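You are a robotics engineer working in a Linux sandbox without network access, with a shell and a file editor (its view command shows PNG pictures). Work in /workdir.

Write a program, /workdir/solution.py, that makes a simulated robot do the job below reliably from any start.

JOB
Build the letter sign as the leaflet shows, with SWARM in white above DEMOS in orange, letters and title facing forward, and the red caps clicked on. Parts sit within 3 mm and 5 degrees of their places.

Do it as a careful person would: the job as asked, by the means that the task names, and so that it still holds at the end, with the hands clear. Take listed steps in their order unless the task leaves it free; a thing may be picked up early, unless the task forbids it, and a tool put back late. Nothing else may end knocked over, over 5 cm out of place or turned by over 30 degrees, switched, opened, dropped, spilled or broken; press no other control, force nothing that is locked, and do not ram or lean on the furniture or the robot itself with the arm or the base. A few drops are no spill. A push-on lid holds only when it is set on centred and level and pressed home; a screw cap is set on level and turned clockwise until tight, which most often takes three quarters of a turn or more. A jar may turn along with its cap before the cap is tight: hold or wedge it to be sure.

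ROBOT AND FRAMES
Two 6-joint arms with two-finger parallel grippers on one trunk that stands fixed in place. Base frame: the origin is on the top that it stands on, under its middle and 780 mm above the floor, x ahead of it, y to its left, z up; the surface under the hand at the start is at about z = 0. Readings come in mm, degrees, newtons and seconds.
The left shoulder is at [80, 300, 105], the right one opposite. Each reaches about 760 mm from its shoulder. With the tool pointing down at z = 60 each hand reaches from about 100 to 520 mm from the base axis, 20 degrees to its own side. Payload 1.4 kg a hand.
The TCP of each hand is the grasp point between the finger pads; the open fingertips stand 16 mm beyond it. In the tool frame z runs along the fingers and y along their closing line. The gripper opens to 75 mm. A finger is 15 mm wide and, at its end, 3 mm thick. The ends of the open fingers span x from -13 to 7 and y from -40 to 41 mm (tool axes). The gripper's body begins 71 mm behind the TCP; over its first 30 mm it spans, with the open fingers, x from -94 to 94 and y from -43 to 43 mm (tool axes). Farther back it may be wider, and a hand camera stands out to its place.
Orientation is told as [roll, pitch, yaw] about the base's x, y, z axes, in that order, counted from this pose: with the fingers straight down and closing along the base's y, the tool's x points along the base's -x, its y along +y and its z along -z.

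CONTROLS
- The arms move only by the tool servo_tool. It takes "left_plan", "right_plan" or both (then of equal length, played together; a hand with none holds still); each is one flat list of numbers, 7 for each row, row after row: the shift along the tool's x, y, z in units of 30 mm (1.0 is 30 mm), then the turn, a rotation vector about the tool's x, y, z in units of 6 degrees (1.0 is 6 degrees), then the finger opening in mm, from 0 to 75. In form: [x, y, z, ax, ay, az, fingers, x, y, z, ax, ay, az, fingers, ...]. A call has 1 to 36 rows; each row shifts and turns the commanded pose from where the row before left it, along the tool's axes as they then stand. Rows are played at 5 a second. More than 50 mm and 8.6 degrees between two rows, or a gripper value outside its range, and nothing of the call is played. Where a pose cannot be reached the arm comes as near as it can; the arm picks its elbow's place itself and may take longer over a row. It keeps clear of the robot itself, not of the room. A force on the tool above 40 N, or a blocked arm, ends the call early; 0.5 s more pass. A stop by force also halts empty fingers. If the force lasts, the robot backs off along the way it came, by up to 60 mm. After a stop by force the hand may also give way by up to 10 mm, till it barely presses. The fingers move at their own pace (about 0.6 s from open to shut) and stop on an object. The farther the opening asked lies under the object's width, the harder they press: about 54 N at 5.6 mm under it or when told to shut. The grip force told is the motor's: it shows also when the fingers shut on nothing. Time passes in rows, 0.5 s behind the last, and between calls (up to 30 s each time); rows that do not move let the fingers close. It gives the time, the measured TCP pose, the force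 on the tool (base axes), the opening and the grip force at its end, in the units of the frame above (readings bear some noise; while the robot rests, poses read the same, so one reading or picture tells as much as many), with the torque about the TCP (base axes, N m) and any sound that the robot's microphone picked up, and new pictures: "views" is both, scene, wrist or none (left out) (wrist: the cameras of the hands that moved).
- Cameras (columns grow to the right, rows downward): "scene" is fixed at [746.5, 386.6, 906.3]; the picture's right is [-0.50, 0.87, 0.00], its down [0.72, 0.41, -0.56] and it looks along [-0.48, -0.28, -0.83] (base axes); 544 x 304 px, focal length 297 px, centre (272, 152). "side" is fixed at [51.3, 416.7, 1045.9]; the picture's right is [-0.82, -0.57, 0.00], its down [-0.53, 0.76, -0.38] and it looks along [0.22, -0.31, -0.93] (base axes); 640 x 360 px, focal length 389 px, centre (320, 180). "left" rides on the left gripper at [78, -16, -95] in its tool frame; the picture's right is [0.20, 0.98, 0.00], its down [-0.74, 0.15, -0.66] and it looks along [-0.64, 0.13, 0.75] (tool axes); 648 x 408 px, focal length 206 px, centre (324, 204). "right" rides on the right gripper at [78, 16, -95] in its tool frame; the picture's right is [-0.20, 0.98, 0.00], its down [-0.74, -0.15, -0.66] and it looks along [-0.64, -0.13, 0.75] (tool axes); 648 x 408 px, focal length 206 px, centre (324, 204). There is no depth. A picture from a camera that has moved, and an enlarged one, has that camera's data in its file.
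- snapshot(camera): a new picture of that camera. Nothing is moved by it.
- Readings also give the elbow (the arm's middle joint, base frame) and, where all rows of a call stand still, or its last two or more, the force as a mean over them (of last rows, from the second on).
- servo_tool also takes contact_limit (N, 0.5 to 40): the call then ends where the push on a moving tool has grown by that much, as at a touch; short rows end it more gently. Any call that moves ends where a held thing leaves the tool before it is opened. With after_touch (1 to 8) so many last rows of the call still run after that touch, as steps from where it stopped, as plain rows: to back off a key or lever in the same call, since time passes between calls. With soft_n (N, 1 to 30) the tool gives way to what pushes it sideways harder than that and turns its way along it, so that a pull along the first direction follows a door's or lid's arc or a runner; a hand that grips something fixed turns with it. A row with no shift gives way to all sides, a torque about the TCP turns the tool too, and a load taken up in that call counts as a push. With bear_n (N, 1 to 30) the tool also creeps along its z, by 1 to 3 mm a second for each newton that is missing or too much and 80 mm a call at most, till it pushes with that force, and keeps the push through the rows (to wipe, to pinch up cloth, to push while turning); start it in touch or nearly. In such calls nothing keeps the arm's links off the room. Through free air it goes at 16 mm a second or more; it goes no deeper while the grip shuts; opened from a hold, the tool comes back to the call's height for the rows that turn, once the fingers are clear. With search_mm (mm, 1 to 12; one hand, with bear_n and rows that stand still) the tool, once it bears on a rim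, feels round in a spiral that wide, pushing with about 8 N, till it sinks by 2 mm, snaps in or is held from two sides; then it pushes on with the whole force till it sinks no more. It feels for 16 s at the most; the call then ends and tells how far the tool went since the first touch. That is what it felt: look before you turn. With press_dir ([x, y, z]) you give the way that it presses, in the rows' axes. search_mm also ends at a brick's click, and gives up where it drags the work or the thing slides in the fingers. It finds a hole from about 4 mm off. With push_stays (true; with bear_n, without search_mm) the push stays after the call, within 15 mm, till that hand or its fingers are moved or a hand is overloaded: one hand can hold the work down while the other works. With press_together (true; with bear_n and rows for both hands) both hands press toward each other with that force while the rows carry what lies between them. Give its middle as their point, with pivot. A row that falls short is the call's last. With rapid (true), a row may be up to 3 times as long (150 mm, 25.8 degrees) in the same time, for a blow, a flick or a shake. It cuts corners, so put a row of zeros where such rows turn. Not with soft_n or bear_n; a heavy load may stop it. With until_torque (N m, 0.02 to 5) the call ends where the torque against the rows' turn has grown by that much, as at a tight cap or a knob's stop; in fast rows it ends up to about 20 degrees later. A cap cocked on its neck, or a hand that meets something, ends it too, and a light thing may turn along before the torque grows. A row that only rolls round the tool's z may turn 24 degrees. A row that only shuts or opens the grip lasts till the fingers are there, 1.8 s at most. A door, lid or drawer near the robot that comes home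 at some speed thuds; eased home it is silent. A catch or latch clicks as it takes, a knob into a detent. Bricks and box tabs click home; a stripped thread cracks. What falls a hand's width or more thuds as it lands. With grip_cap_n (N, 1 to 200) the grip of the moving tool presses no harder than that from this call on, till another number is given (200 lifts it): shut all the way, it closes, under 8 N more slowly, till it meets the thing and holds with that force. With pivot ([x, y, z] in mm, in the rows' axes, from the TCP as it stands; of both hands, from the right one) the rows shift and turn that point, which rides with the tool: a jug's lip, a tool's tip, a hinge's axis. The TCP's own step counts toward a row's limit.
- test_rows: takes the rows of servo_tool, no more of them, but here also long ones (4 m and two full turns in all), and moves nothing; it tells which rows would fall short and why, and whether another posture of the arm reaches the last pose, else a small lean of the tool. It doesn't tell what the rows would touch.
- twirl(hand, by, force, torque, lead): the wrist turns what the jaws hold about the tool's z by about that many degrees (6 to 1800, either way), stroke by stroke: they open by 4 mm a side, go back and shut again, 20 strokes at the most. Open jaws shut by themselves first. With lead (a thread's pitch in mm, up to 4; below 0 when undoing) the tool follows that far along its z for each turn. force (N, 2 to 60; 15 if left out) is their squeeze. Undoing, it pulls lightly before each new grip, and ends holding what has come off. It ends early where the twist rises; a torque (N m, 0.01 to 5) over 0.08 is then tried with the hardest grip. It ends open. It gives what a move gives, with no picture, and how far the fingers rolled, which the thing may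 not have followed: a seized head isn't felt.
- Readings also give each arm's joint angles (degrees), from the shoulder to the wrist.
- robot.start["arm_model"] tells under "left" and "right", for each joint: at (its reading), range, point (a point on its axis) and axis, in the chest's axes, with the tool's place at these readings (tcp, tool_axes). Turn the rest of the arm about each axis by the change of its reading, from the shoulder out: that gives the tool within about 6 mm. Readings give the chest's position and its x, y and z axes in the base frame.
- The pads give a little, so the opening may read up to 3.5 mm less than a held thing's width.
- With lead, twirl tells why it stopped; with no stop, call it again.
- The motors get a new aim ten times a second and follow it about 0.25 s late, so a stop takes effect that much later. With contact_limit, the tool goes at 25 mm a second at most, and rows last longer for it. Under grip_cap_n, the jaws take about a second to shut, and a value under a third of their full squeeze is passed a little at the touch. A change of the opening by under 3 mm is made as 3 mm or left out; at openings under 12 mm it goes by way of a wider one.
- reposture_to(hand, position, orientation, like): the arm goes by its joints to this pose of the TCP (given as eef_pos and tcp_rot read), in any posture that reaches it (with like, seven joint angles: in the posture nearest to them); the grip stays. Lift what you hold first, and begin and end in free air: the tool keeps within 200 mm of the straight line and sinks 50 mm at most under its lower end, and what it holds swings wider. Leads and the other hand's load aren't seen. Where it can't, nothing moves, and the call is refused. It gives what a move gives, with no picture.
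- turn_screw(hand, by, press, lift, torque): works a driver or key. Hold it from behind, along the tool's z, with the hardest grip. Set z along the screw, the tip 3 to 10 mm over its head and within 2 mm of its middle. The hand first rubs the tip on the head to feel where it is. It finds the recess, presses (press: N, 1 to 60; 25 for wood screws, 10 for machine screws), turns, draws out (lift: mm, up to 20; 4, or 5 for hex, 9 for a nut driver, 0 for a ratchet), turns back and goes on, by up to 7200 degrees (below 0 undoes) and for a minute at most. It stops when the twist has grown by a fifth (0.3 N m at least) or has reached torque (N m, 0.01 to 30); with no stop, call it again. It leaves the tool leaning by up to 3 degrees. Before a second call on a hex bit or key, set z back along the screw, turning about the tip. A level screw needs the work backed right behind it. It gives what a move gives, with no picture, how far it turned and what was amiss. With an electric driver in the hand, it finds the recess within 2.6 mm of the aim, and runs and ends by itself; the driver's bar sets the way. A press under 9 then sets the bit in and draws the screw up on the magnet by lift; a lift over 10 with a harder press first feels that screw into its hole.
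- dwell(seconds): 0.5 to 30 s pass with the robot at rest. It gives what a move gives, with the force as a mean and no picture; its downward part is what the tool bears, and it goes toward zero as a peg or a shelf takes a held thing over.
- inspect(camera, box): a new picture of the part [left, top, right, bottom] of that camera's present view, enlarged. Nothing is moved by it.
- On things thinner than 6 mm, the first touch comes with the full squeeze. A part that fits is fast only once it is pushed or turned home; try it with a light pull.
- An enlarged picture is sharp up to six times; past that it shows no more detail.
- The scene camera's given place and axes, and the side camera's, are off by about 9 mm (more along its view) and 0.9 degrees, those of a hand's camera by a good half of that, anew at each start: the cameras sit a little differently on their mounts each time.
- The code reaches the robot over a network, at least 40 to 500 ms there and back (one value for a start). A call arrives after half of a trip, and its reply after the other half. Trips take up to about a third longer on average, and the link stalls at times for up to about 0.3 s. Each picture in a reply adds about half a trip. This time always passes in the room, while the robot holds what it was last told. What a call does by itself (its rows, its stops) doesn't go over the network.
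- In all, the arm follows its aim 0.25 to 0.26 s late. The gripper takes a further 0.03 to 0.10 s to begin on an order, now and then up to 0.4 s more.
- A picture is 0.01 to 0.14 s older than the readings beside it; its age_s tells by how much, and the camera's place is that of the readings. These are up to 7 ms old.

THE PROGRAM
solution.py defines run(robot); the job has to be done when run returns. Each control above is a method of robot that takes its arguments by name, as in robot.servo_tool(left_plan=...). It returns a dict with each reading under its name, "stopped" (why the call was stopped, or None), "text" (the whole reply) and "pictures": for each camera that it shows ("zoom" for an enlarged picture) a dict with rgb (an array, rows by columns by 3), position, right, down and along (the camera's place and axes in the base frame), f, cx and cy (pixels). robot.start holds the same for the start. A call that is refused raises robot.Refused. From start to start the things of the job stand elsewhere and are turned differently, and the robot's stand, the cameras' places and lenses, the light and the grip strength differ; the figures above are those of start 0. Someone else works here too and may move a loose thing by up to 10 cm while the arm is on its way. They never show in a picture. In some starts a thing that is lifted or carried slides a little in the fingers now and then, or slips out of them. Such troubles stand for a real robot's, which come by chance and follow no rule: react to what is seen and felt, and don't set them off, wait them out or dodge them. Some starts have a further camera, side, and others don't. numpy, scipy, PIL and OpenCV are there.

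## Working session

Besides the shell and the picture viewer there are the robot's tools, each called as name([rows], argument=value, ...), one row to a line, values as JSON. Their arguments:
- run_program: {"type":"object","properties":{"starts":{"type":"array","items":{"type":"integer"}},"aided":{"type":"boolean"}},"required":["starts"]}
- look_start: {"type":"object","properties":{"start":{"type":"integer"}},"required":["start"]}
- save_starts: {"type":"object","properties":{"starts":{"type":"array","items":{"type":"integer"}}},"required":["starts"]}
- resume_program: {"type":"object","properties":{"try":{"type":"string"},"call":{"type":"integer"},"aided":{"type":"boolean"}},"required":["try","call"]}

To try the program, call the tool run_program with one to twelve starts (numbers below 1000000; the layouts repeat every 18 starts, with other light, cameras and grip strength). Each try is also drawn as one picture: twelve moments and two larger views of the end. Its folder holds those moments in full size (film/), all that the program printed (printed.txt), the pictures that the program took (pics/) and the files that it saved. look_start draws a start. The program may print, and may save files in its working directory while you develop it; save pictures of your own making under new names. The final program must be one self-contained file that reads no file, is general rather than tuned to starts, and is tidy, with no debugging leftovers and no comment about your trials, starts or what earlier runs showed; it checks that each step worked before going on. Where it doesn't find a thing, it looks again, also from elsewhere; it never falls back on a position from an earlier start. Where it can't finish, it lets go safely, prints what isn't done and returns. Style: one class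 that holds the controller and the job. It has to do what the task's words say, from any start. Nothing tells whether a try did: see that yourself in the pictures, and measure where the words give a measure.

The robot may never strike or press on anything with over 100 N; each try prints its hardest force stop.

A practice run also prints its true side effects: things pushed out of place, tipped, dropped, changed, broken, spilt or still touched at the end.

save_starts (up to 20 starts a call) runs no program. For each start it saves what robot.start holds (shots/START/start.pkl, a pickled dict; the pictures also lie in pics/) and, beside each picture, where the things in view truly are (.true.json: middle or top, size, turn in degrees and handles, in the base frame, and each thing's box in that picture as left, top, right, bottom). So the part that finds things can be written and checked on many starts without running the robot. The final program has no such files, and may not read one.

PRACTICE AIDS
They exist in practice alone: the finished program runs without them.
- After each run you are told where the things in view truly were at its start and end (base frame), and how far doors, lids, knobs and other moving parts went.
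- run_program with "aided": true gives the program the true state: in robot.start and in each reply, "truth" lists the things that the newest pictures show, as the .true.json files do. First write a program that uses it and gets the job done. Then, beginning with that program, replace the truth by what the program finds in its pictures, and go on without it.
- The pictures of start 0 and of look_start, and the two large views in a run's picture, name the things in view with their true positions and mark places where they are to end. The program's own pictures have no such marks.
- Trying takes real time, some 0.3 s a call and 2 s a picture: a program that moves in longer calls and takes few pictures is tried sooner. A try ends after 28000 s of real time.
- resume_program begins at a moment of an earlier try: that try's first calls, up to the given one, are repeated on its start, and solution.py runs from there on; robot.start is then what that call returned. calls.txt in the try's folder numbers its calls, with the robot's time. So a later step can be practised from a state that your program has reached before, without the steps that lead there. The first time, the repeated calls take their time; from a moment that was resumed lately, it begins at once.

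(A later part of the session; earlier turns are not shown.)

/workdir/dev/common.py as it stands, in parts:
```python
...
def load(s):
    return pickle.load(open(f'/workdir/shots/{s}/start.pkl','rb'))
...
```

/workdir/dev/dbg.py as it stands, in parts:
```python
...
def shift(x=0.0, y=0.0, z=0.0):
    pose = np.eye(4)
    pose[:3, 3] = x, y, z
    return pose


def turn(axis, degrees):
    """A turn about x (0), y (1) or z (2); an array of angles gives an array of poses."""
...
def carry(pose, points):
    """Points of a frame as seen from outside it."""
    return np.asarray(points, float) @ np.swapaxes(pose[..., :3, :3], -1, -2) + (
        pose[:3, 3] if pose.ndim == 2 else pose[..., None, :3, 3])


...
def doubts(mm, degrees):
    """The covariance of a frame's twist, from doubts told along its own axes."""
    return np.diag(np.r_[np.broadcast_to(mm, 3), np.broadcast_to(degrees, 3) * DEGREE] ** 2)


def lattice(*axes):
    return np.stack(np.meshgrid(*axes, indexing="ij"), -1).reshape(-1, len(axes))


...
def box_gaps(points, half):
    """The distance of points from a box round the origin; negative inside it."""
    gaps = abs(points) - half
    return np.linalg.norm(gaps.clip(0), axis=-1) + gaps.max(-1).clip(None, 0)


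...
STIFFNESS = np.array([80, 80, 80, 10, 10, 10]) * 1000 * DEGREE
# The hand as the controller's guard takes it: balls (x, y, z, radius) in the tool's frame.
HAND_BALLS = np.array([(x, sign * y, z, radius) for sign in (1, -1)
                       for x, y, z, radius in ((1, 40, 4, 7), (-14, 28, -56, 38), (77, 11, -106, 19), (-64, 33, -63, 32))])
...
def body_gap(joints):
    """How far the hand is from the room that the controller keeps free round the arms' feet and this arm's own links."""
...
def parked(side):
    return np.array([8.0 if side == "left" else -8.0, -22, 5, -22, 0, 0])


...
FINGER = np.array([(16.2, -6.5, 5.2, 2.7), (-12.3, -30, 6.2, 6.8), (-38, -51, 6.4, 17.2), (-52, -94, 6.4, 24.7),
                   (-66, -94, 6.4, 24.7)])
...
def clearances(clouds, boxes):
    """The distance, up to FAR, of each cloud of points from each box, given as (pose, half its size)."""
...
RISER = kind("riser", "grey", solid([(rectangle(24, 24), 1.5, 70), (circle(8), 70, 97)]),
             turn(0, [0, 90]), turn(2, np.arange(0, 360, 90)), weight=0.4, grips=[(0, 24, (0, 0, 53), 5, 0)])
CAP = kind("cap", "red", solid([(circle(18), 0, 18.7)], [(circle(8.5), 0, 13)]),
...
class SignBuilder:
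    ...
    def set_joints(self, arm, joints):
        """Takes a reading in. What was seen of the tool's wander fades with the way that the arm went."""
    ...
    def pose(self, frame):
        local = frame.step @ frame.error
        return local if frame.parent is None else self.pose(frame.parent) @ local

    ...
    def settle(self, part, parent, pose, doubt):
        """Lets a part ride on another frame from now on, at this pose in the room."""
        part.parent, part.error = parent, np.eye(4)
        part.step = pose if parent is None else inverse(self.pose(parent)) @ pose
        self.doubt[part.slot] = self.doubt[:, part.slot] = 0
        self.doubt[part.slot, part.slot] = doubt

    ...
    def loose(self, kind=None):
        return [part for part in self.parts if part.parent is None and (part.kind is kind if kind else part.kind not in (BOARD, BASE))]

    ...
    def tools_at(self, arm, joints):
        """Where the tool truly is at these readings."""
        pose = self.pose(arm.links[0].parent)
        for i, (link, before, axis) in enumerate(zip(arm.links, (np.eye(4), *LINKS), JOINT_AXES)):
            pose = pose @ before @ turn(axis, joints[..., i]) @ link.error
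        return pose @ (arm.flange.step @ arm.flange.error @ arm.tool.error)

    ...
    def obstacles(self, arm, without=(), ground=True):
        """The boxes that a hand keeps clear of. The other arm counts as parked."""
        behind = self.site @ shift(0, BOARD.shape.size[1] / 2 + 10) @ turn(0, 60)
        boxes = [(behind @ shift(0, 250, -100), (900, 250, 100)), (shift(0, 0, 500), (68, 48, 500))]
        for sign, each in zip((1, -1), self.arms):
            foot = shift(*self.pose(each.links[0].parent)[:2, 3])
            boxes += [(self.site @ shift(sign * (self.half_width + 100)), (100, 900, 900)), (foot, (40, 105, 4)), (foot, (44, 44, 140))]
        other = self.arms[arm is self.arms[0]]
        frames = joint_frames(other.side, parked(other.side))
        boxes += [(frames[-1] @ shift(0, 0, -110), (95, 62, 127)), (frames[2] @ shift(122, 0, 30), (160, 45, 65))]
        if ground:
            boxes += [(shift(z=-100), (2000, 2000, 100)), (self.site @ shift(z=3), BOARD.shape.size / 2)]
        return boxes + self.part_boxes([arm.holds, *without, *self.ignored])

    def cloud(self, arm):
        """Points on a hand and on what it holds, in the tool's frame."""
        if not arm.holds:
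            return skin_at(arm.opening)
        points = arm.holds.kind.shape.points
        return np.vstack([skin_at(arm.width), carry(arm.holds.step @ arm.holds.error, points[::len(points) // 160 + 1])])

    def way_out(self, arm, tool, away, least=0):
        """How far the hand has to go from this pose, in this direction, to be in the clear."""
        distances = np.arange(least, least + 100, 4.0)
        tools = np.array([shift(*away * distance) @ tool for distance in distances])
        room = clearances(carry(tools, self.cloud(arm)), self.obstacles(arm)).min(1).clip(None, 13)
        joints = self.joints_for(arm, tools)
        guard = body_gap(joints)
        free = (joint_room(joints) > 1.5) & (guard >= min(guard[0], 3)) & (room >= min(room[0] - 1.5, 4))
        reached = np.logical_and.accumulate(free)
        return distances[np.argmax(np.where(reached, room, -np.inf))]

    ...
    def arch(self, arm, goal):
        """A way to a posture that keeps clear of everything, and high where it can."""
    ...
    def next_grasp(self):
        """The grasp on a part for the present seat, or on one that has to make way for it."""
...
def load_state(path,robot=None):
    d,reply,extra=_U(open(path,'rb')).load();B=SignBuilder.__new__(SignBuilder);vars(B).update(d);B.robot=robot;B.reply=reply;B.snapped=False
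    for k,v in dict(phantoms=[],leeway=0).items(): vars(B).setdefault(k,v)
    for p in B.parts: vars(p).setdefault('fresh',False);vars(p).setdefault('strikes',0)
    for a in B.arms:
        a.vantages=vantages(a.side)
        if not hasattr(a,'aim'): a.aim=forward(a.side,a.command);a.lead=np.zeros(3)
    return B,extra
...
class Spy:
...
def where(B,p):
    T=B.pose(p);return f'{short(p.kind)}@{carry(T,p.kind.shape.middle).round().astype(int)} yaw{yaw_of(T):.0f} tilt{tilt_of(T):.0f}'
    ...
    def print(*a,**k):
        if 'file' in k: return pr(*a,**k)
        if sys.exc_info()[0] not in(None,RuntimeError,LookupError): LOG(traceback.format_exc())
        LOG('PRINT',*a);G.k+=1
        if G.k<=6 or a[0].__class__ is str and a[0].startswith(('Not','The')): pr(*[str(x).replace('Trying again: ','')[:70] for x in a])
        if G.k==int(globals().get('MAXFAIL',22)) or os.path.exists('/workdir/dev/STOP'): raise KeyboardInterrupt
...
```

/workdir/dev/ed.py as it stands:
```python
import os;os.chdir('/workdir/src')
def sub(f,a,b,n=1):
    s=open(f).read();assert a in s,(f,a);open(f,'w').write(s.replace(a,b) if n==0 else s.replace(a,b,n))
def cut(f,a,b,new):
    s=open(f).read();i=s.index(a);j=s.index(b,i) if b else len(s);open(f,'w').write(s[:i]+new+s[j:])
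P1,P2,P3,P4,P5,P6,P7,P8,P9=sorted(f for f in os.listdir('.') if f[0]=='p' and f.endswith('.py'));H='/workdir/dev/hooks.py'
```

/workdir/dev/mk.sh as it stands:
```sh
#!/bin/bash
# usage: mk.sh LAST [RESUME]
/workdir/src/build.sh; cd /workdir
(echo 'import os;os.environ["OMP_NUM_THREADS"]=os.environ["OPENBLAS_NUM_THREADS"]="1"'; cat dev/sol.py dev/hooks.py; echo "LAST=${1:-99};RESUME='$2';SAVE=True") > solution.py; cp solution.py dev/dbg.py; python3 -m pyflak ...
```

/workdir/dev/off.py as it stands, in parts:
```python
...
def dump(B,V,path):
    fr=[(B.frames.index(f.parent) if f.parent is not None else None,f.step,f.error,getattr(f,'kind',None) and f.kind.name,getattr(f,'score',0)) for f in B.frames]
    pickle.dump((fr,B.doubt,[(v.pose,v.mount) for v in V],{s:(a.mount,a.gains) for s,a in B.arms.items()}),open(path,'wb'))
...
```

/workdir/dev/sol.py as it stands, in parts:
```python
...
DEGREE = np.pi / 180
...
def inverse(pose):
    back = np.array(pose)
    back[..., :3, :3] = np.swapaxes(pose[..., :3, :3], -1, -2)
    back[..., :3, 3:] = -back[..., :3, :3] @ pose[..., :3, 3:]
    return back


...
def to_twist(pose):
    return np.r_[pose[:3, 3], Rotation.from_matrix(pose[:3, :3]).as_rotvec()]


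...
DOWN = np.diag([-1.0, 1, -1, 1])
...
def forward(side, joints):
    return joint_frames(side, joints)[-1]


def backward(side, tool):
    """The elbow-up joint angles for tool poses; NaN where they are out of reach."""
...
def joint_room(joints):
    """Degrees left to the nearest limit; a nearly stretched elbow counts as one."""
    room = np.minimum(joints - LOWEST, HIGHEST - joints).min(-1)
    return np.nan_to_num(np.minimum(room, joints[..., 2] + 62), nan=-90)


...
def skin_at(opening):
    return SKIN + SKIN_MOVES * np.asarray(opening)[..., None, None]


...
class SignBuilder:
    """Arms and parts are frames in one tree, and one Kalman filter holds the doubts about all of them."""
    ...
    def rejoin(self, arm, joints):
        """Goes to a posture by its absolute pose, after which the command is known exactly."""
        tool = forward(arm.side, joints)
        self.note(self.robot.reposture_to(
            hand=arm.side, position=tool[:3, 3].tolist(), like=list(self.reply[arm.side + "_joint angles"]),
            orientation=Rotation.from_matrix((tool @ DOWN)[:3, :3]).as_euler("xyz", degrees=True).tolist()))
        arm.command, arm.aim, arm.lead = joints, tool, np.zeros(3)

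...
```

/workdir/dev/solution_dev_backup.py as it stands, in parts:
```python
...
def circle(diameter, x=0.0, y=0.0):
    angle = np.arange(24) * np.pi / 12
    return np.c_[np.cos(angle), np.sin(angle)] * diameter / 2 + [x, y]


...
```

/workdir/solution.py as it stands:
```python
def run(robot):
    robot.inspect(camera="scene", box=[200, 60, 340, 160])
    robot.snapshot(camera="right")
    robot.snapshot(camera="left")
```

```bash
cd /workdir/dev; cat > q5.py <<'E'
from dbg import *
B,_=load_state('/workdir/runs/037_start58/state2.pkl')
B.seat=B.seats[2]
part=min(B.loose(RISER),key=lambda p:B.pose(p)[1,3])
B.settle(part,None,shift(120,-69.4,0)@turn(2,120),doubts(1,1))
L,R=B.arms
B.set_joints(L,parked('left'));B.set_joints(R,parked('right'))
L.opening=34
goal=np.array([-72,21,-4,-14,-2,102.])
np.set_printoptions(suppress=True,linewidth=200)
for k in range(3):
    way=B.arch(L,goal)
    T=B.tools_at(L,way)
    boxes=B.obstacles(L)
    C=clearances(carry(T,B.cloud(L)),boxes)
    rb=[(B.pose(part)@p,h) for p,h in RISER.shape.boxes]
    Cr=clearances(carry(T,B.cloud(L)),rb).min(1)
    for i in list(range(30,50,2))+[49]:
        print(i,way[i].round(0),T[i,:3,3].round(0),C[i].min().round(1),C[i].argmin(),Cr[i].round(1),body_gap(way[i]).round(0))
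    print()
E
python3 q5.py
```

```text
30 [-28.   7.   4.  -8.   2.  99.] [309. 123. 141.] 30.0 0 30.0 154.0
32 [-34.   9.   3.  -8.   3. 100.] [298.  99. 135.] 30.0 0 30.0 157.0
34 [-39.  11.   2.  -8.   5. 101.] [285.  75. 128.] 30.0 0 30.0 160.0
36 [-44.  13.   1.  -9.   5. 101.] [269.  51. 123.] 30.0 0 30.0 163.0
38 [-49.  15.  -0.  -9.   6. 102.] [250.  28. 118.] 30.0 0 30.0 166.0
40 [-54.  16.  -1. -10.   6. 102.] [230.   6. 113.] 30.0 0 30.0 170.0
42 [-59.  17.  -2. -10.   5. 102.] [207. -15. 109.] 30.0 0 30.0 163.0
44 [-63.  19.  -3. -11.   4. 102.] [183. -33. 105.] 30.0 0 30.0 146.0
46 [-67.  20.  -3. -12.   2. 102.] [157. -50. 103.] 24.3 1 29.6 133.0
48 [-71.  21.  -4. -13.  -0. 102.] [132. -64. 101.] 12.1 23 12.1 104.0
49 [-72.  21.  -4. -14.  -2. 102.] [119. -70. 101.] 12.9 23 12.9 92.0

30 [-33.   5.  -3. -28.  -1.  67.] [353.  55. 209.] 30.0 0 30.0 219.0
32 [-38.   7.  -3. -25.  -1.  74.] [325.  27. 187.] 30.0 0 30.0 219.0
34 [-44.  10.  -2. -22.  -1.  81.] [294.   4. 167.] 30.0 0 30.0 213.0
36 [-49.  12.  -2. -20.  -1.  86.] [263. -14. 150.] 30.0 0 30.0 207.0
38 [-54.  15.  -2. -18.  -2.  92.] [232. -28. 134.] 30.0 0 30.0 200.0
40 [-58.  17.  -2. -16.  -2.  96.] [203. -39. 121.] 30.0 0 30.0 178.0
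42 [-62.  18.  -2. -14.  -2.  99.] [178. -46. 111.] 30.0 0 30.0 152.0
44 [-66.  20.  -3. -13.  -2. 102.] [155. -53. 104.] 26.6 22 26.6 130.0
46 [-69.  20.  -3. -13.  -2. 103.] [137. -59. 100.] 14.7 22 14.7 112.0
48 [-71.  21.  -4. -13.  -2. 103.] [124. -66. 100.] 11.9 23 11.9 97.0
49 [-72.  21.  -4. -14.  -2. 102.] [119. -70. 101.] 12.9 23 12.9 92.0

30 [-40.   2.  15. -13.   8.  78.] [244. 115. 116.] 30.0 0 30.0 135.0
32 [-45.   4.  12. -13.   9.  84.] [241.  89. 116.] 30.0 0 30.0 146.0
34 [-49.   7.   9. -13.   9.  88.] [235.  63. 116.] 30.0 0 30.0 156.0
36 [-53.   9.   6. -13.   9.  93.] [227.  38. 115.] 30.0 0 30.0 165.0
38 [-57.  12.   4. -13.   9.  96.] [215.  14. 114.] 30.0 0 30.0 170.0
40 [-61.  14.   1. -13.   9.  99.] [201.  -9. 113.] 26.8 1 30.0 163.0
42 [-64.  16.  -1. -13.   7. 102.] [184. -29. 111.] 23.3 1 30.0 149.0
44 [-67.  18.  -2. -13.   5. 103.] [166. -45. 108.] 23.3 1 30.0 139.0
46 [-70.  19.  -3. -13.   3. 103.] [147. -58. 105.] 20.9 23 20.9 122.0
48 [-71.  21.  -4. -14.  -0. 103.] [128. -67. 103.] 10.4 23 10.4 101.0
49 [-72.  21.  -4. -14.  -2. 102.] [119. -70. 101.] 12.9 23 12.9 92.0
```

```bash
cd /workdir; ls runs/039_start58/pics | tail; cd dev; cat > q6.py <<'E'
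import cv2,json,numpy as np,glob
ims=[]
for n in ['runs/039_start58/pics/*scene*','start0/pics/000_scene.png']: pass
def proj(j,P):
    d=np.array(P,float)-j['position'];z=d@j['along'];return np.c_[d@j['right']/z*j['f']+j['cx'],d@j['down']/z*j['f']+j['cy']]
import sys
for f in sys.argv[1:]:
    im=cv2.imread(f);j=json.load(open(f[:-4]+'.json'))
    j={k:(np.array(v) if isinstance(v,list) else v) for k,v in j.items()}
    s=648/im.shape[1];im=cv2.resize(im,None,fx=s,fy=s)
    a=np.linspace(0,6.283,40)
    for r,z in ((50,0),(50,30),(25,100),(25,200),(25,300)):
        for p in proj(j,np.c_[r*np.cos(a),r*np.sin(a),z+0*a])*s:
            if abs(p).max()<3000: cv2.circle(im,tuple(int(x) for x in p),1,(0,255,0),-1)
    ims.append(cv2.resize(im,(648,408)))
while len(ims)%2: ims.append(ims[0]*0)
cv2.imwrite('/workdir/v/a.png',np.vstack([np.hstack(ims[i:i+2]) for i in range(0,len(ims),2)]))
E
cat ../runs/039_start58/pics/*_left.json | tail -30 | head -c 900; ls ../runs/037_start58/pics | sed -n 112,135p | tr '\n' ' '
```

```text
195_zoom.json
195_zoom.png
196_right.json
196_right.png
197_left.json
197_left.png
{"position": [193.7, 302.1, 287.0], "right": [-0.2944, 0.9475, -0.1251], "down": [0.1356, 0.171, 0.9758], "along": [0.946, 0.2703, -0.1788], "f": 206.2, "cx": 324.0, "cy": 204.0, "age_s": 0.081}098_zoom.png 099_zoom.json 099_zoom.png 102_zoom.json 102_zoom.png 103_zoom.json 103_zoom.png 104_zoom.json 104_zoom.png 105_zoom.json 105_zoom.png 106_zoom.json 106_zoom.png 107_zoom.json 107_zoom.png 108_zoom.json 108_zoom.png 111_zoom.json 111_zoom.png 112_zoom.json 112_zoom.png 113_zoom.json 113_zoom.png 118_zoom.json 
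```

```bash
cd /workdir/dev; R=../runs/037_start58/pics; python3 q6.py ../runs/039_start58/pics/195_zoom.png ../start0/pics/000_side.png $R/../../037_start58/pics/111_zoom.png $R/112_zoom.png $R/113_zoom.png $R/118_zoom.png
```

```text
(no output)
```

View /workdir/v/a.png

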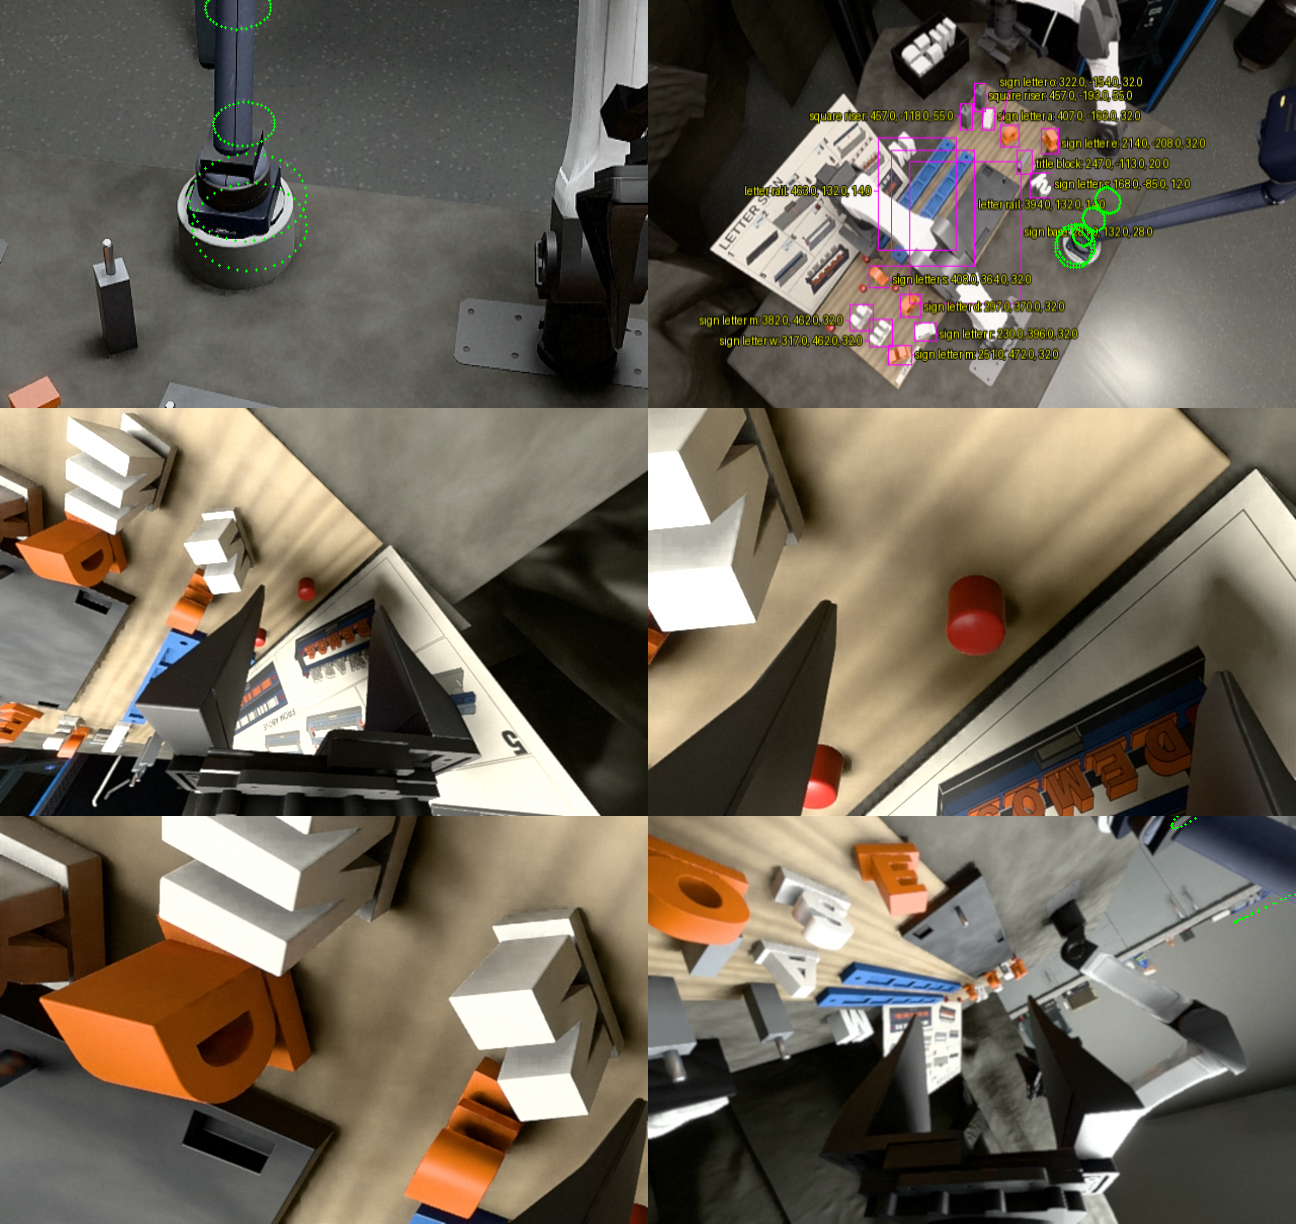

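```bash
cd /workdir/dev; ls ../shots/0 ../shots/0/pics; cat > q6.py <<'E'
import cv2,json,numpy as np,glob
ims=[]
def proj(j,P):
    d=np.array(P,float)-j['position'];z=d@j['along'];return np.c_[d@j['right']/z*j['f']+j['cx'],d@j['down']/z*j['f']+j['cy']]
for f in sorted(glob.glob('/workdir/shots/*/pics/*side.png'))[:6]+sorted(glob.glob('/workdir/shots/*/pics/*scene.png'))[:12]:
    im=cv2.imread(f);j=json.load(open(f[:-4]+'.json'))
    j={k:(np.array(v) if isinstance(v,list) else v) for k,v in j.items()}
    c=proj(j,[[0,0,90]])[0];s=3;h=40
    M=np.array([[s,0,-s*(c[0]-h)],[0,s,-s*(c[1]-h)]],float)
    im=cv2.warpAffine(im,M,(2*h*s,2*h*s),flags=cv2.INTER_CUBIC)
    for z in (0,100,200):
        P=np.array([[68,48,z],[68,-48,z],[-68,-48,z],[-68,48,z]]);p=(proj(j,P)-c+h)*s
        cv2.polylines(im,[p.astype('i4')],True,(0,255,0),1)
    ims.append(im)
cv2.imwrite('/workdir/v/a.png',np.vstack([np.hstack(ims[i:i+6]) for i in range(0,len(ims),6)]))
E
python3 q6.py
```

```text
../shots/0:
pics
start.pkl

../shots/0/pics:
000_left.json
000_left.png
000_left.true.json
000_right.json
000_right.png
000_right.true.json
000_scene.json
000_scene.png
000_scene.true.json
000_side.json
000_side.png
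000_side.true.json
```

View /workdir/v/a.png

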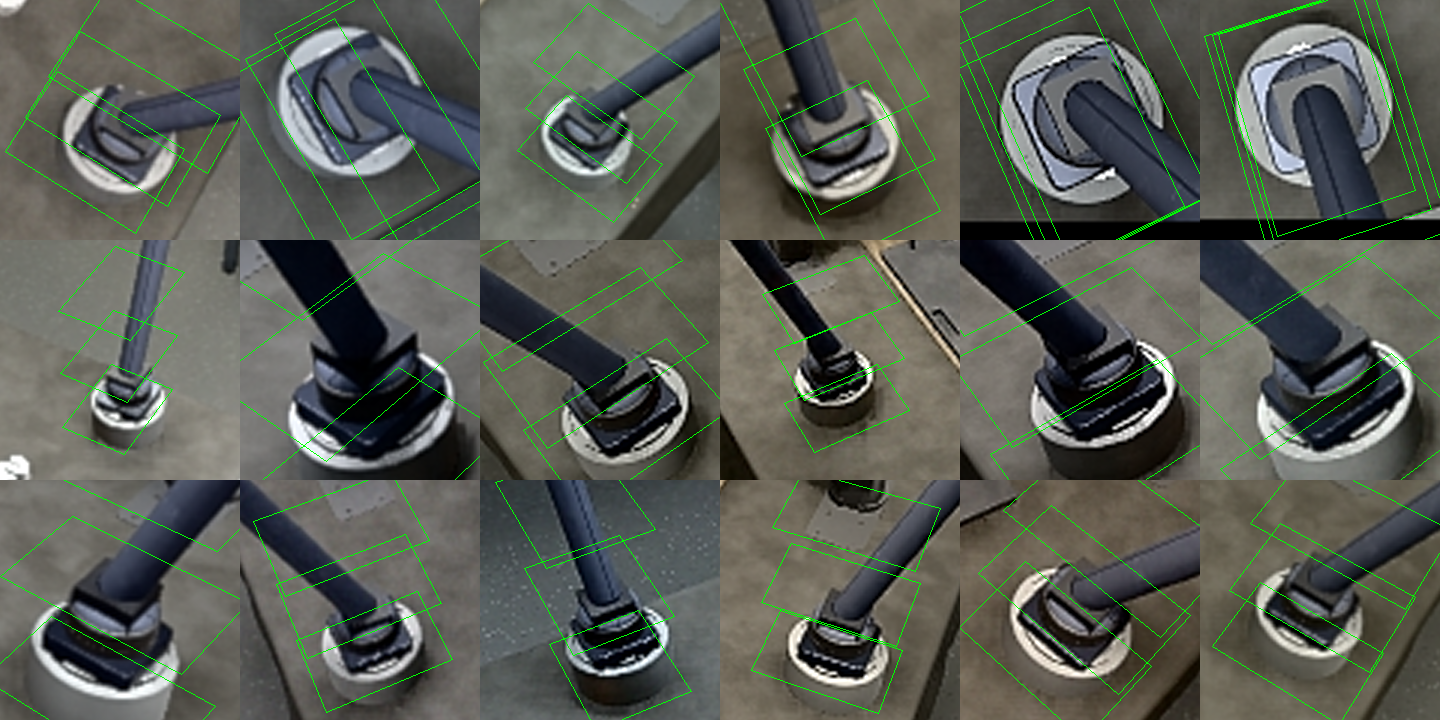

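```bash
cd /workdir/dev; grep -l test_rows *.py ../src_old/* 2>/dev/null | head; f=$(grep -l test_rows *.py | tail -1); echo $f; tail -40 $f | cut -c1-200
```

```text
e1.py
e7.py
x3.py
x3.py

def run(robot):
    B=SignBuilder(robot);arm=B.arms[1];B.rejoin(arm,np.array([0,-10,20,-20,0,0.]));out=[];f=open('log.txt','w')
    rng=np.random.default_rng(1);n=0
    while n<700:
        r,a=rng.uniform(60,230),rng.uniform(-70,70);z=rng.uniform(15,90)
        lean=rng.uniform(0,50)*rng.uniform(0,1)**.5
        tool=shift(60+r*np.cos(a*DEGREE),-300+r*np.sin(a*DEGREE),z)@turn(2,rng.uniform(0,360))@turn(0,lean)@turn(2,rng.uniform(0,360))@DOWN
        q=backward('right',tool)
        if not joint_room(q)>2.5: continue
        if carry(tool,skin_at(40))[:,2].min()<-1: continue
        n+=1;rows=[];aim=arm.aim
        for p in forward('right',np.linspace(arm.command,q,5)[1:]):
            t=to_twist(inverse(aim)@p);aim=p;rows+=[*t[:3]/30,*t[3:]/DEGREE/6,40]
        try: t=robot.test_rows(right_plan=[float(x) for x in rows])['text']
        except robot.Refused as e: t='REF'+str(e)
        out.append((q,t))
    import pickle;pickle.dump(out,open('out.pkl','wb'))
```

```bash
cd /workdir; cp dev/sol.py solution.py; cat >> solution.py <<'E'


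def run(robot):
    B=SignBuilder(robot);arm=B.arms[0];B.rejoin(arm,np.array([-40,0,0,-20,0,0.]));out=[]
    rng=np.random.default_rng(1);n=0
    while n<350:
        x,y,z=rng.uniform(40,170),rng.uniform(-130,130),rng.uniform(15,160)
        lean=rng.uniform(0,40)*rng.uniform(0,1)**.5
        tool=shift(x,y,z)@turn(2,rng.uniform(0,360))@turn(0,lean)@turn(2,rng.uniform(0,360))@DOWN
        q=backward('left',tool)
        if not joint_room(q)>4 or body_gap(q)<15: continue
        if carry(tool,skin_at(34))[:,2].min()<1: continue
        if clearances(carry(tool,skin_at(34))[None],[(shift(0,0,500),(68,48,500))]).min()>29: continue
        n+=1;rows=[];aim=arm.aim
        for p in forward('left',np.linspace(arm.command,q,5)[1:]):
            t=to_twist(inverse(aim)@p);aim=p;rows+=[*t[:3]/30,*t[3:]/DEGREE/6,34]
        try: t=robot.test_rows(left_plan=[float(x) for x in rows])['text']
        except robot.Refused as e: t='REF'+str(e)
        out.append((q,t))
    import pickle;pickle.dump(out,open('out.pkl','wb'))
E
```

```text
(no output)
```

resume_program(try="037_start58", call=165)

```text
start 58: the program crashed; ended at 267 s after 0 calls; force stops 0; side effects: none; picture: runs/040_start58/film.png
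truly, at the start (base frame, mm): sign base middle [252.0, 154.0, 28.0], turned -96.0 degrees; title block middle [372.0, -177.0, 20.0], turned 178.0 degrees; letter rail middle [394.0, 132.0, 14.0], turned -90.0 degrees; letter rail middle [463.0, 132.0, 14.0], turned -90.0 degrees; square riser middle [457.0, -118.0, 55.0], turned -90.0 degrees; square riser middle [457.0, -193.0, 55.0], turned -90.0 degrees; sign letter s middle [297.0, -133.0, 32.0], turned -86.0 degrees; sign letter w middle [317.0, 462.0, 32.0], turned -90.0 degrees; sign letter a middle [382.0, -118.0, 32.0], turned -90.0 degrees; sign letter r middle [252.0, 377.0, 32.0], turned -90.0 degrees; sign letter m middle [383.0, 450.0, 32.0], turned -45.0 degrees; sign letter d middle [301.0, 381.0, 32.0], turned -72.0 degrees; sign letter e middle [231.0, -104.0, 32.0], turned 133.0 degrees; sign letter m middle [227.0, 463.0, 32.0], turned -157.0 degrees; sign letter o middle [317.0, -198.0, 32.0], turned -90.0 degrees; sign letter s middle [382.0, 377.0, 32.0], turned -90.0 degrees
truly, at the end (base frame, mm): sign base middle [252.0, 154.0, 28.0], turned -96.0 degrees; title block middle [202.0, 160.0, 26.0], turned -97.0 degrees; letter rail middle [394.0, 132.0, 14.0], turned -90.0 degrees; letter rail middle [463.0, 132.0, 14.0], turned -90.0 degrees; square riser middle [457.0, -118.0, 55.0], turned -90.0 degrees; square riser middle [118.0, -75.0, 49.0], turned 30.0 degrees; sign letter s middle [297.0, -133.0, 32.0], turned -86.0 degrees; sign letter w middle [317.0, 462.0, 32.0], turned -90.0 degrees; sign letter a middle [382.0, -118.0, 32.0], turned -90.0 degrees; sign letter r middle [252.0, 377.0, 32.0], turned -90.0 degrees; sign letter m middle [383.0, 450.0, 32.0], turned -45.0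 degrees; sign letter d middle [301.0, 381.0, 32.0], turned -72.0 degrees; sign letter e middle [231.0, -104.0, 32.0], turned 133.0 degrees; sign letter m middle [227.0, 463.0, 32.0], turned -157.0 degrees; sign letter o middle [317.0, -198.0, 32.0], turned -90.0 degrees; sign letter s middle [382.0, 377.0, 32.0], turned -90.0 degrees
Traceback (most recent call last):
  File "solution.py", line 2090, in run
    B=SignBuilder(robot);arm=B.arms[0];B.rejoin(arm,np.array([-40,0,0,-20,0,0.]));out=[]
  File "solution.py", line 857, in __init__
    self.arms = [self.add_arm(side) for side in SIDES]
                 ~~~~~~~~~~~~^^^^^^
  File "solution.py", line 879, in add_arm
    picture = self.reply["pictures"][side]
              ~~~~~~~~~~~~~~~~~~~~~~^^^^^^
KeyError: 'left'
```

```bash
cd /workdir; python3 - <<'E'
s=open('solution.py').read()
s=s.replace("    B=SignBuilder(robot);arm=B.arms[0];","    robot.start['pictures']={s:robot.snapshot(camera=s)['pictures'][s] for s in SIDES}\n    B=SignBuilder(robot);arm=B.arms[0];")
open('solution.py','w').write(s)
E
```

```text
(no output)
```

resume_program(try="037_start58", call=165)

```text
start 58: the program ran to its end; ended at 396 s after 353 calls; force stops 0; side effects: none; picture: runs/041_start58/film.png
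truly, at the start (base frame, mm): sign base middle [252.0, 154.0, 28.0], turned -96.0 degrees; title block middle [372.0, -177.0, 20.0], turned 178.0 degrees; letter rail middle [394.0, 132.0, 14.0], turned -90.0 degrees; letter rail middle [463.0, 132.0, 14.0], turned -90.0 degrees; square riser middle [457.0, -118.0, 55.0], turned -90.0 degrees; square riser middle [457.0, -193.0, 55.0], turned -90.0 degrees; sign letter s middle [297.0, -133.0, 32.0], turned -86.0 degrees; sign letter w middle [317.0, 462.0, 32.0], turned -90.0 degrees; sign letter a middle [382.0, -118.0, 32.0], turned -90.0 degrees; sign letter r middle [252.0, 377.0, 32.0], turned -90.0 degrees; sign letter m middle [383.0, 450.0, 32.0], turned -45.0 degrees; sign letter d middle [301.0, 381.0, 32.0], turned -72.0 degrees; sign letter e middle [231.0, -104.0, 32.0], turned 133.0 degrees; sign letter m middle [227.0, 463.0, 32.0], turned -157.0 degrees; sign letter o middle [317.0, -198.0, 32.0], turned -90.0 degrees; sign letter s middle [382.0, 377.0, 32.0], turned -90.0 degrees
truly, at the end (base frame, mm): sign base middle [252.0, 154.0, 28.0], turned -96.0 degrees; title block middle [202.0, 160.0, 26.0], turned -97.0 degrees; letter rail middle [394.0, 132.0, 14.0], turned -90.0 degrees; letter rail middle [463.0, 132.0, 14.0], turned -90.0 degrees; square riser middle [457.0, -118.0, 55.0], turned -90.0 degrees; square riser middle [118.0, -75.0, 49.0], turned 30.0 degrees; sign letter s middle [297.0, -133.0, 32.0], turned -86.0 degrees; sign letter w middle [317.0, 462.0, 32.0], turned -90.0 degrees; sign letter a middle [382.0, -118.0, 32.0], turned -90.0 degrees; sign letter r middle [252.0, 377.0, 32.0], turned -90.0 degrees; sign letter m middle [383.0, 450.0, 32.0], turned -45.0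 degrees; sign letter d middle [301.0, 381.0, 32.0], turned -72.0 degrees; sign letter e middle [231.0, -104.0, 32.0], turned 133.0 degrees; sign letter m middle [227.0, 463.0, 32.0], turned -157.0 degrees; sign letter o middle [317.0, -198.0, 32.0], turned -90.0 degrees; sign letter s middle [382.0, 377.0, 32.0], turned -90.0 degrees
```

```bash
cd /workdir/dev; cat > q7.py <<'E'
from dbg import *
import pickle,collections,re
out=pickle.load(open('/workdir/runs/041_start58/out.pkl','rb'))
print(collections.Counter(re.sub(r'[\d.]+','#',t)[:160] for q,t in out).most_common(6))
Q=np.array([q for q,t in out]);bad=np.array(['short' in t and 'no row' not in t.lower() for q,t in out]);print(bad.mean())
print([t for q,t in out][:3])
E
python3 q7.py
```

```text
[('every row is in reach', 282), ("left hand would fall short: row # (row #: the arm would meet the robot's body; short by # mm and # degrees; no clear posture reaches the last pose from here; it", 43), ("left hand would fall short: row # (row #: the arm would meet the robot's body; short by # mm and # degrees; no clear posture reaches the last pose from here)", 22), ("left hand would fall short: row # (row #: the arm would meet the robot's body; short by # mm and # degrees; another posture of the arm reaches the last pose)", 3)]
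0.19428571428571428
['every row is in reach', 'every row is in reach', 'every row is in reach']
```

```bash
cd /workdir/dev; cat > q7.py <<'E'
from dbg import *
import pickle,collections,re
from scipy.optimize import minimize
out=pickle.load(open('/workdir/runs/041_start58/out.pkl','rb'))
Q=np.array([q for q,t in out]);bad=np.array(['short' in t for q,t in out])
T=forward('left',Q)
P=carry(T,skin_at(34))
old=clearances(P,[(shift(0,0,500),(68,48,500))])[:,0]
new=clearances(P,[(shift(20,0,25),(48,48,28)),(shift(20,0,50),(36,36,50)),(shift(0,0,500),(42,22,500))]).min(1)
for name,g in (('old',old),('new',new)):
    print(name,[(lo,int(((g>=lo)&(g<lo+5)).sum()),int(bad[(g>=lo)&(g<lo+5)].sum())) for lo in range(-30,35,5)])
balls=carry(T,HAND_BALLS[:,:3])
def gap(p):
    return (np.min([box_gaps(balls-[p[0],0,0],np.array([p[1],p[1],p[2]]))-p[3],box_gaps(balls-[p[4],0,0],np.array([p[5],p[6],500]))-p[7]],0)-HAND_BALLS[:,3]).min(-1)
def loss(p):
    g=gap(p);return np.logaddexp(0,np.where(bad,g,-g)/2).sum()
best=min((minimize(loss,np.array([20,10,60,40,0,10,5,25.])+np.random.randn(8)*8,method='Powell') for _ in range(6)),key=lambda r:r.fun)
print(best.x.round(1),best.fun);g=gap(best.x);print(np.sort(g[bad])[-8:].round(1),np.sort(g[~bad])[:8].round(1))
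E
python3 q7.py
```

```text
old [(-30, 16, 4), (-25, 13, 0), (-20, 27, 1), (-15, 22, 0), (-10, 25, 0), (-5, 27, 1), (0, 22, 0), (5, 14, 0), (10, 19, 0), (15, 19, 0), (20, 15, 1), (25, 3, 0), (30, 0, 0)]
new [(-30, 5, 5), (-25, 53, 34), (-20, 22, 8), (-15, 25, 8), (-10, 13, 0), (-5, 22, 4), (0, 17, 0), (5, 27, 0), (10, 20, 0), (15, 22, 0), (20, 19, 0), (25, 17, 0), (30, 80, 1)]
[-35.9  -6.3  61.5  78.4 -22.6  41.8  43.4 -35.8] 33.277429124542444
[-0.2  2.2  3.2  3.7  4.1  4.4  4.6  7. ] [-9.8 -6.8 -2.7 -1.7 -0.5 -0.4  0.1  1.2]
```

```bash
cd /workdir/dev; cat > e_.py <<'E'
from ed import *
sub(P7,'''        boxes = [(behind @ shift(0, 250, -100), (900, 250, 100)), (shift(0, 0, 500), (68, 48, 500))]
''','''        boxes = [(behind @ shift(0, 250, -100), (900, 250, 100)), *POST]
''')
sub(P1,'''# The hand as the controller's guard takes it''','''# The post between the arms, as boxes (pose, half its size).
POST = [(shift(20), (48, 48, 54)), (shift(20), (37, 37, 102)), (shift(), (44, 24, 900))]
# The hand as the controller's guard takes it''')
sub(P7,'''    def cloud(self, arm):
        """Points on a hand and on what it holds, in the tool's frame."""
        if not arm.holds:
            return skin_at(arm.opening)
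''','''    def cloud(self, arm, webbed=True):
        """Points on a hand and on what it holds, in the tool's frame. webbed: also between empty fingertips."""
        if not arm.holds:
            return np.vstack([skin_at(arm.opening), lattice([0], np.linspace(-0.4, 0.4, 7 * webbed) * arm.opening, FINGER[:1, 0])])
''')
sub(P7,'''        room = clearances(carry(tools, self.cloud(arm)), self.obstacles(arm)).min(1).clip(None, 13)
''','''        room, clear = (clearances(carry(tools, self.cloud(arm, webbed)), self.obstacles(arm)).min(1).clip(None, 13)
                       for webbed in (False, True))
''')
sub(P7,'np.where(reached, room, -np.inf)','np.where(reached, clear, -np.inf)')
sub(P2,'grips=[(0, 24, (0, 0, 53), 5, 0)])','grips=[(0, 24, (0, 0, 53), 5, 0), (0, 24, (0, 0, 27), 5, 2)])')
E
python3 e_.py; ./mk.sh 99; cat > q5.py <<'E'
from dbg import *
import time
B,_=load_state('/workdir/runs/037_start58/state3.pkl')
B.seat=B.seats[3]
part=B.loose(RISER)[0]
for leeway in (0,1.4,3):
  B.leeway=leeway;t=time.time()
  try: g=B.next_grasp();print(g.cost,g.arm.side,g.pose.round(1),time.time()-t)
  except Exception as e: print(e)
E
python3 q5.py; grep -n "PRINT" ../runs/037_start56/log.txt ../runs/037_start84/log.txt
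```

```text
24.020170903142386 right [[-0.   1.  -0.   0. ]
 [-0.7 -0.  -0.7  8.3]
 [-0.7  0.   0.7 19.5]
 [ 0.   0.   0.   1. ]] 4.291132211685181
24.020170903142386 right [[-0.   1.  -0.   0. ]
 [-0.7 -0.  -0.7  8.3]
 [-0.7  0.   0.7 19.5]
 [ 0.   0.   0.   1. ]] 4.284310340881348
24.020170903142386 right [[-0.   1.  -0.   0. ]
 [-0.7 -0.  -0.7  8.3]
 [-0.7  0.   0.7 19.5]
 [ 0.   0.   0.   1. ]] 4.350642919540405
../runs/037_start56/log.txt:139:[269 415s] PRINT Trying again: no cap is in sight
../runs/037_start56/log.txt:501:[559 812s] PRINT Trying again: the lower right cap does not go in
../runs/037_start56/log.txt:562:[598 868s] PRINT Trying again: the lower right cap does not go in
../runs/037_start56/log.txt:688:[699 1006s] PRINT Trying again: the white W has slid in the fingers
../runs/037_start56/log.txt:1031:[1008 1397s] PRINT The sign is built.
../runs/037_start84/log.txt:561:[511 656s] PRINT Trying again: the fingers met something beside the white R
../runs/037_start84/log.txt:577:[526 680s] PRINT Trying again: the fingers met something beside the white R
../runs/037_start84/log.txt:598:[547 721s] PRINT Trying again: the arm fell short of its goal
../runs/037_start84/log.txt:887:[814 1053s] PRINT The sign is built.
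```

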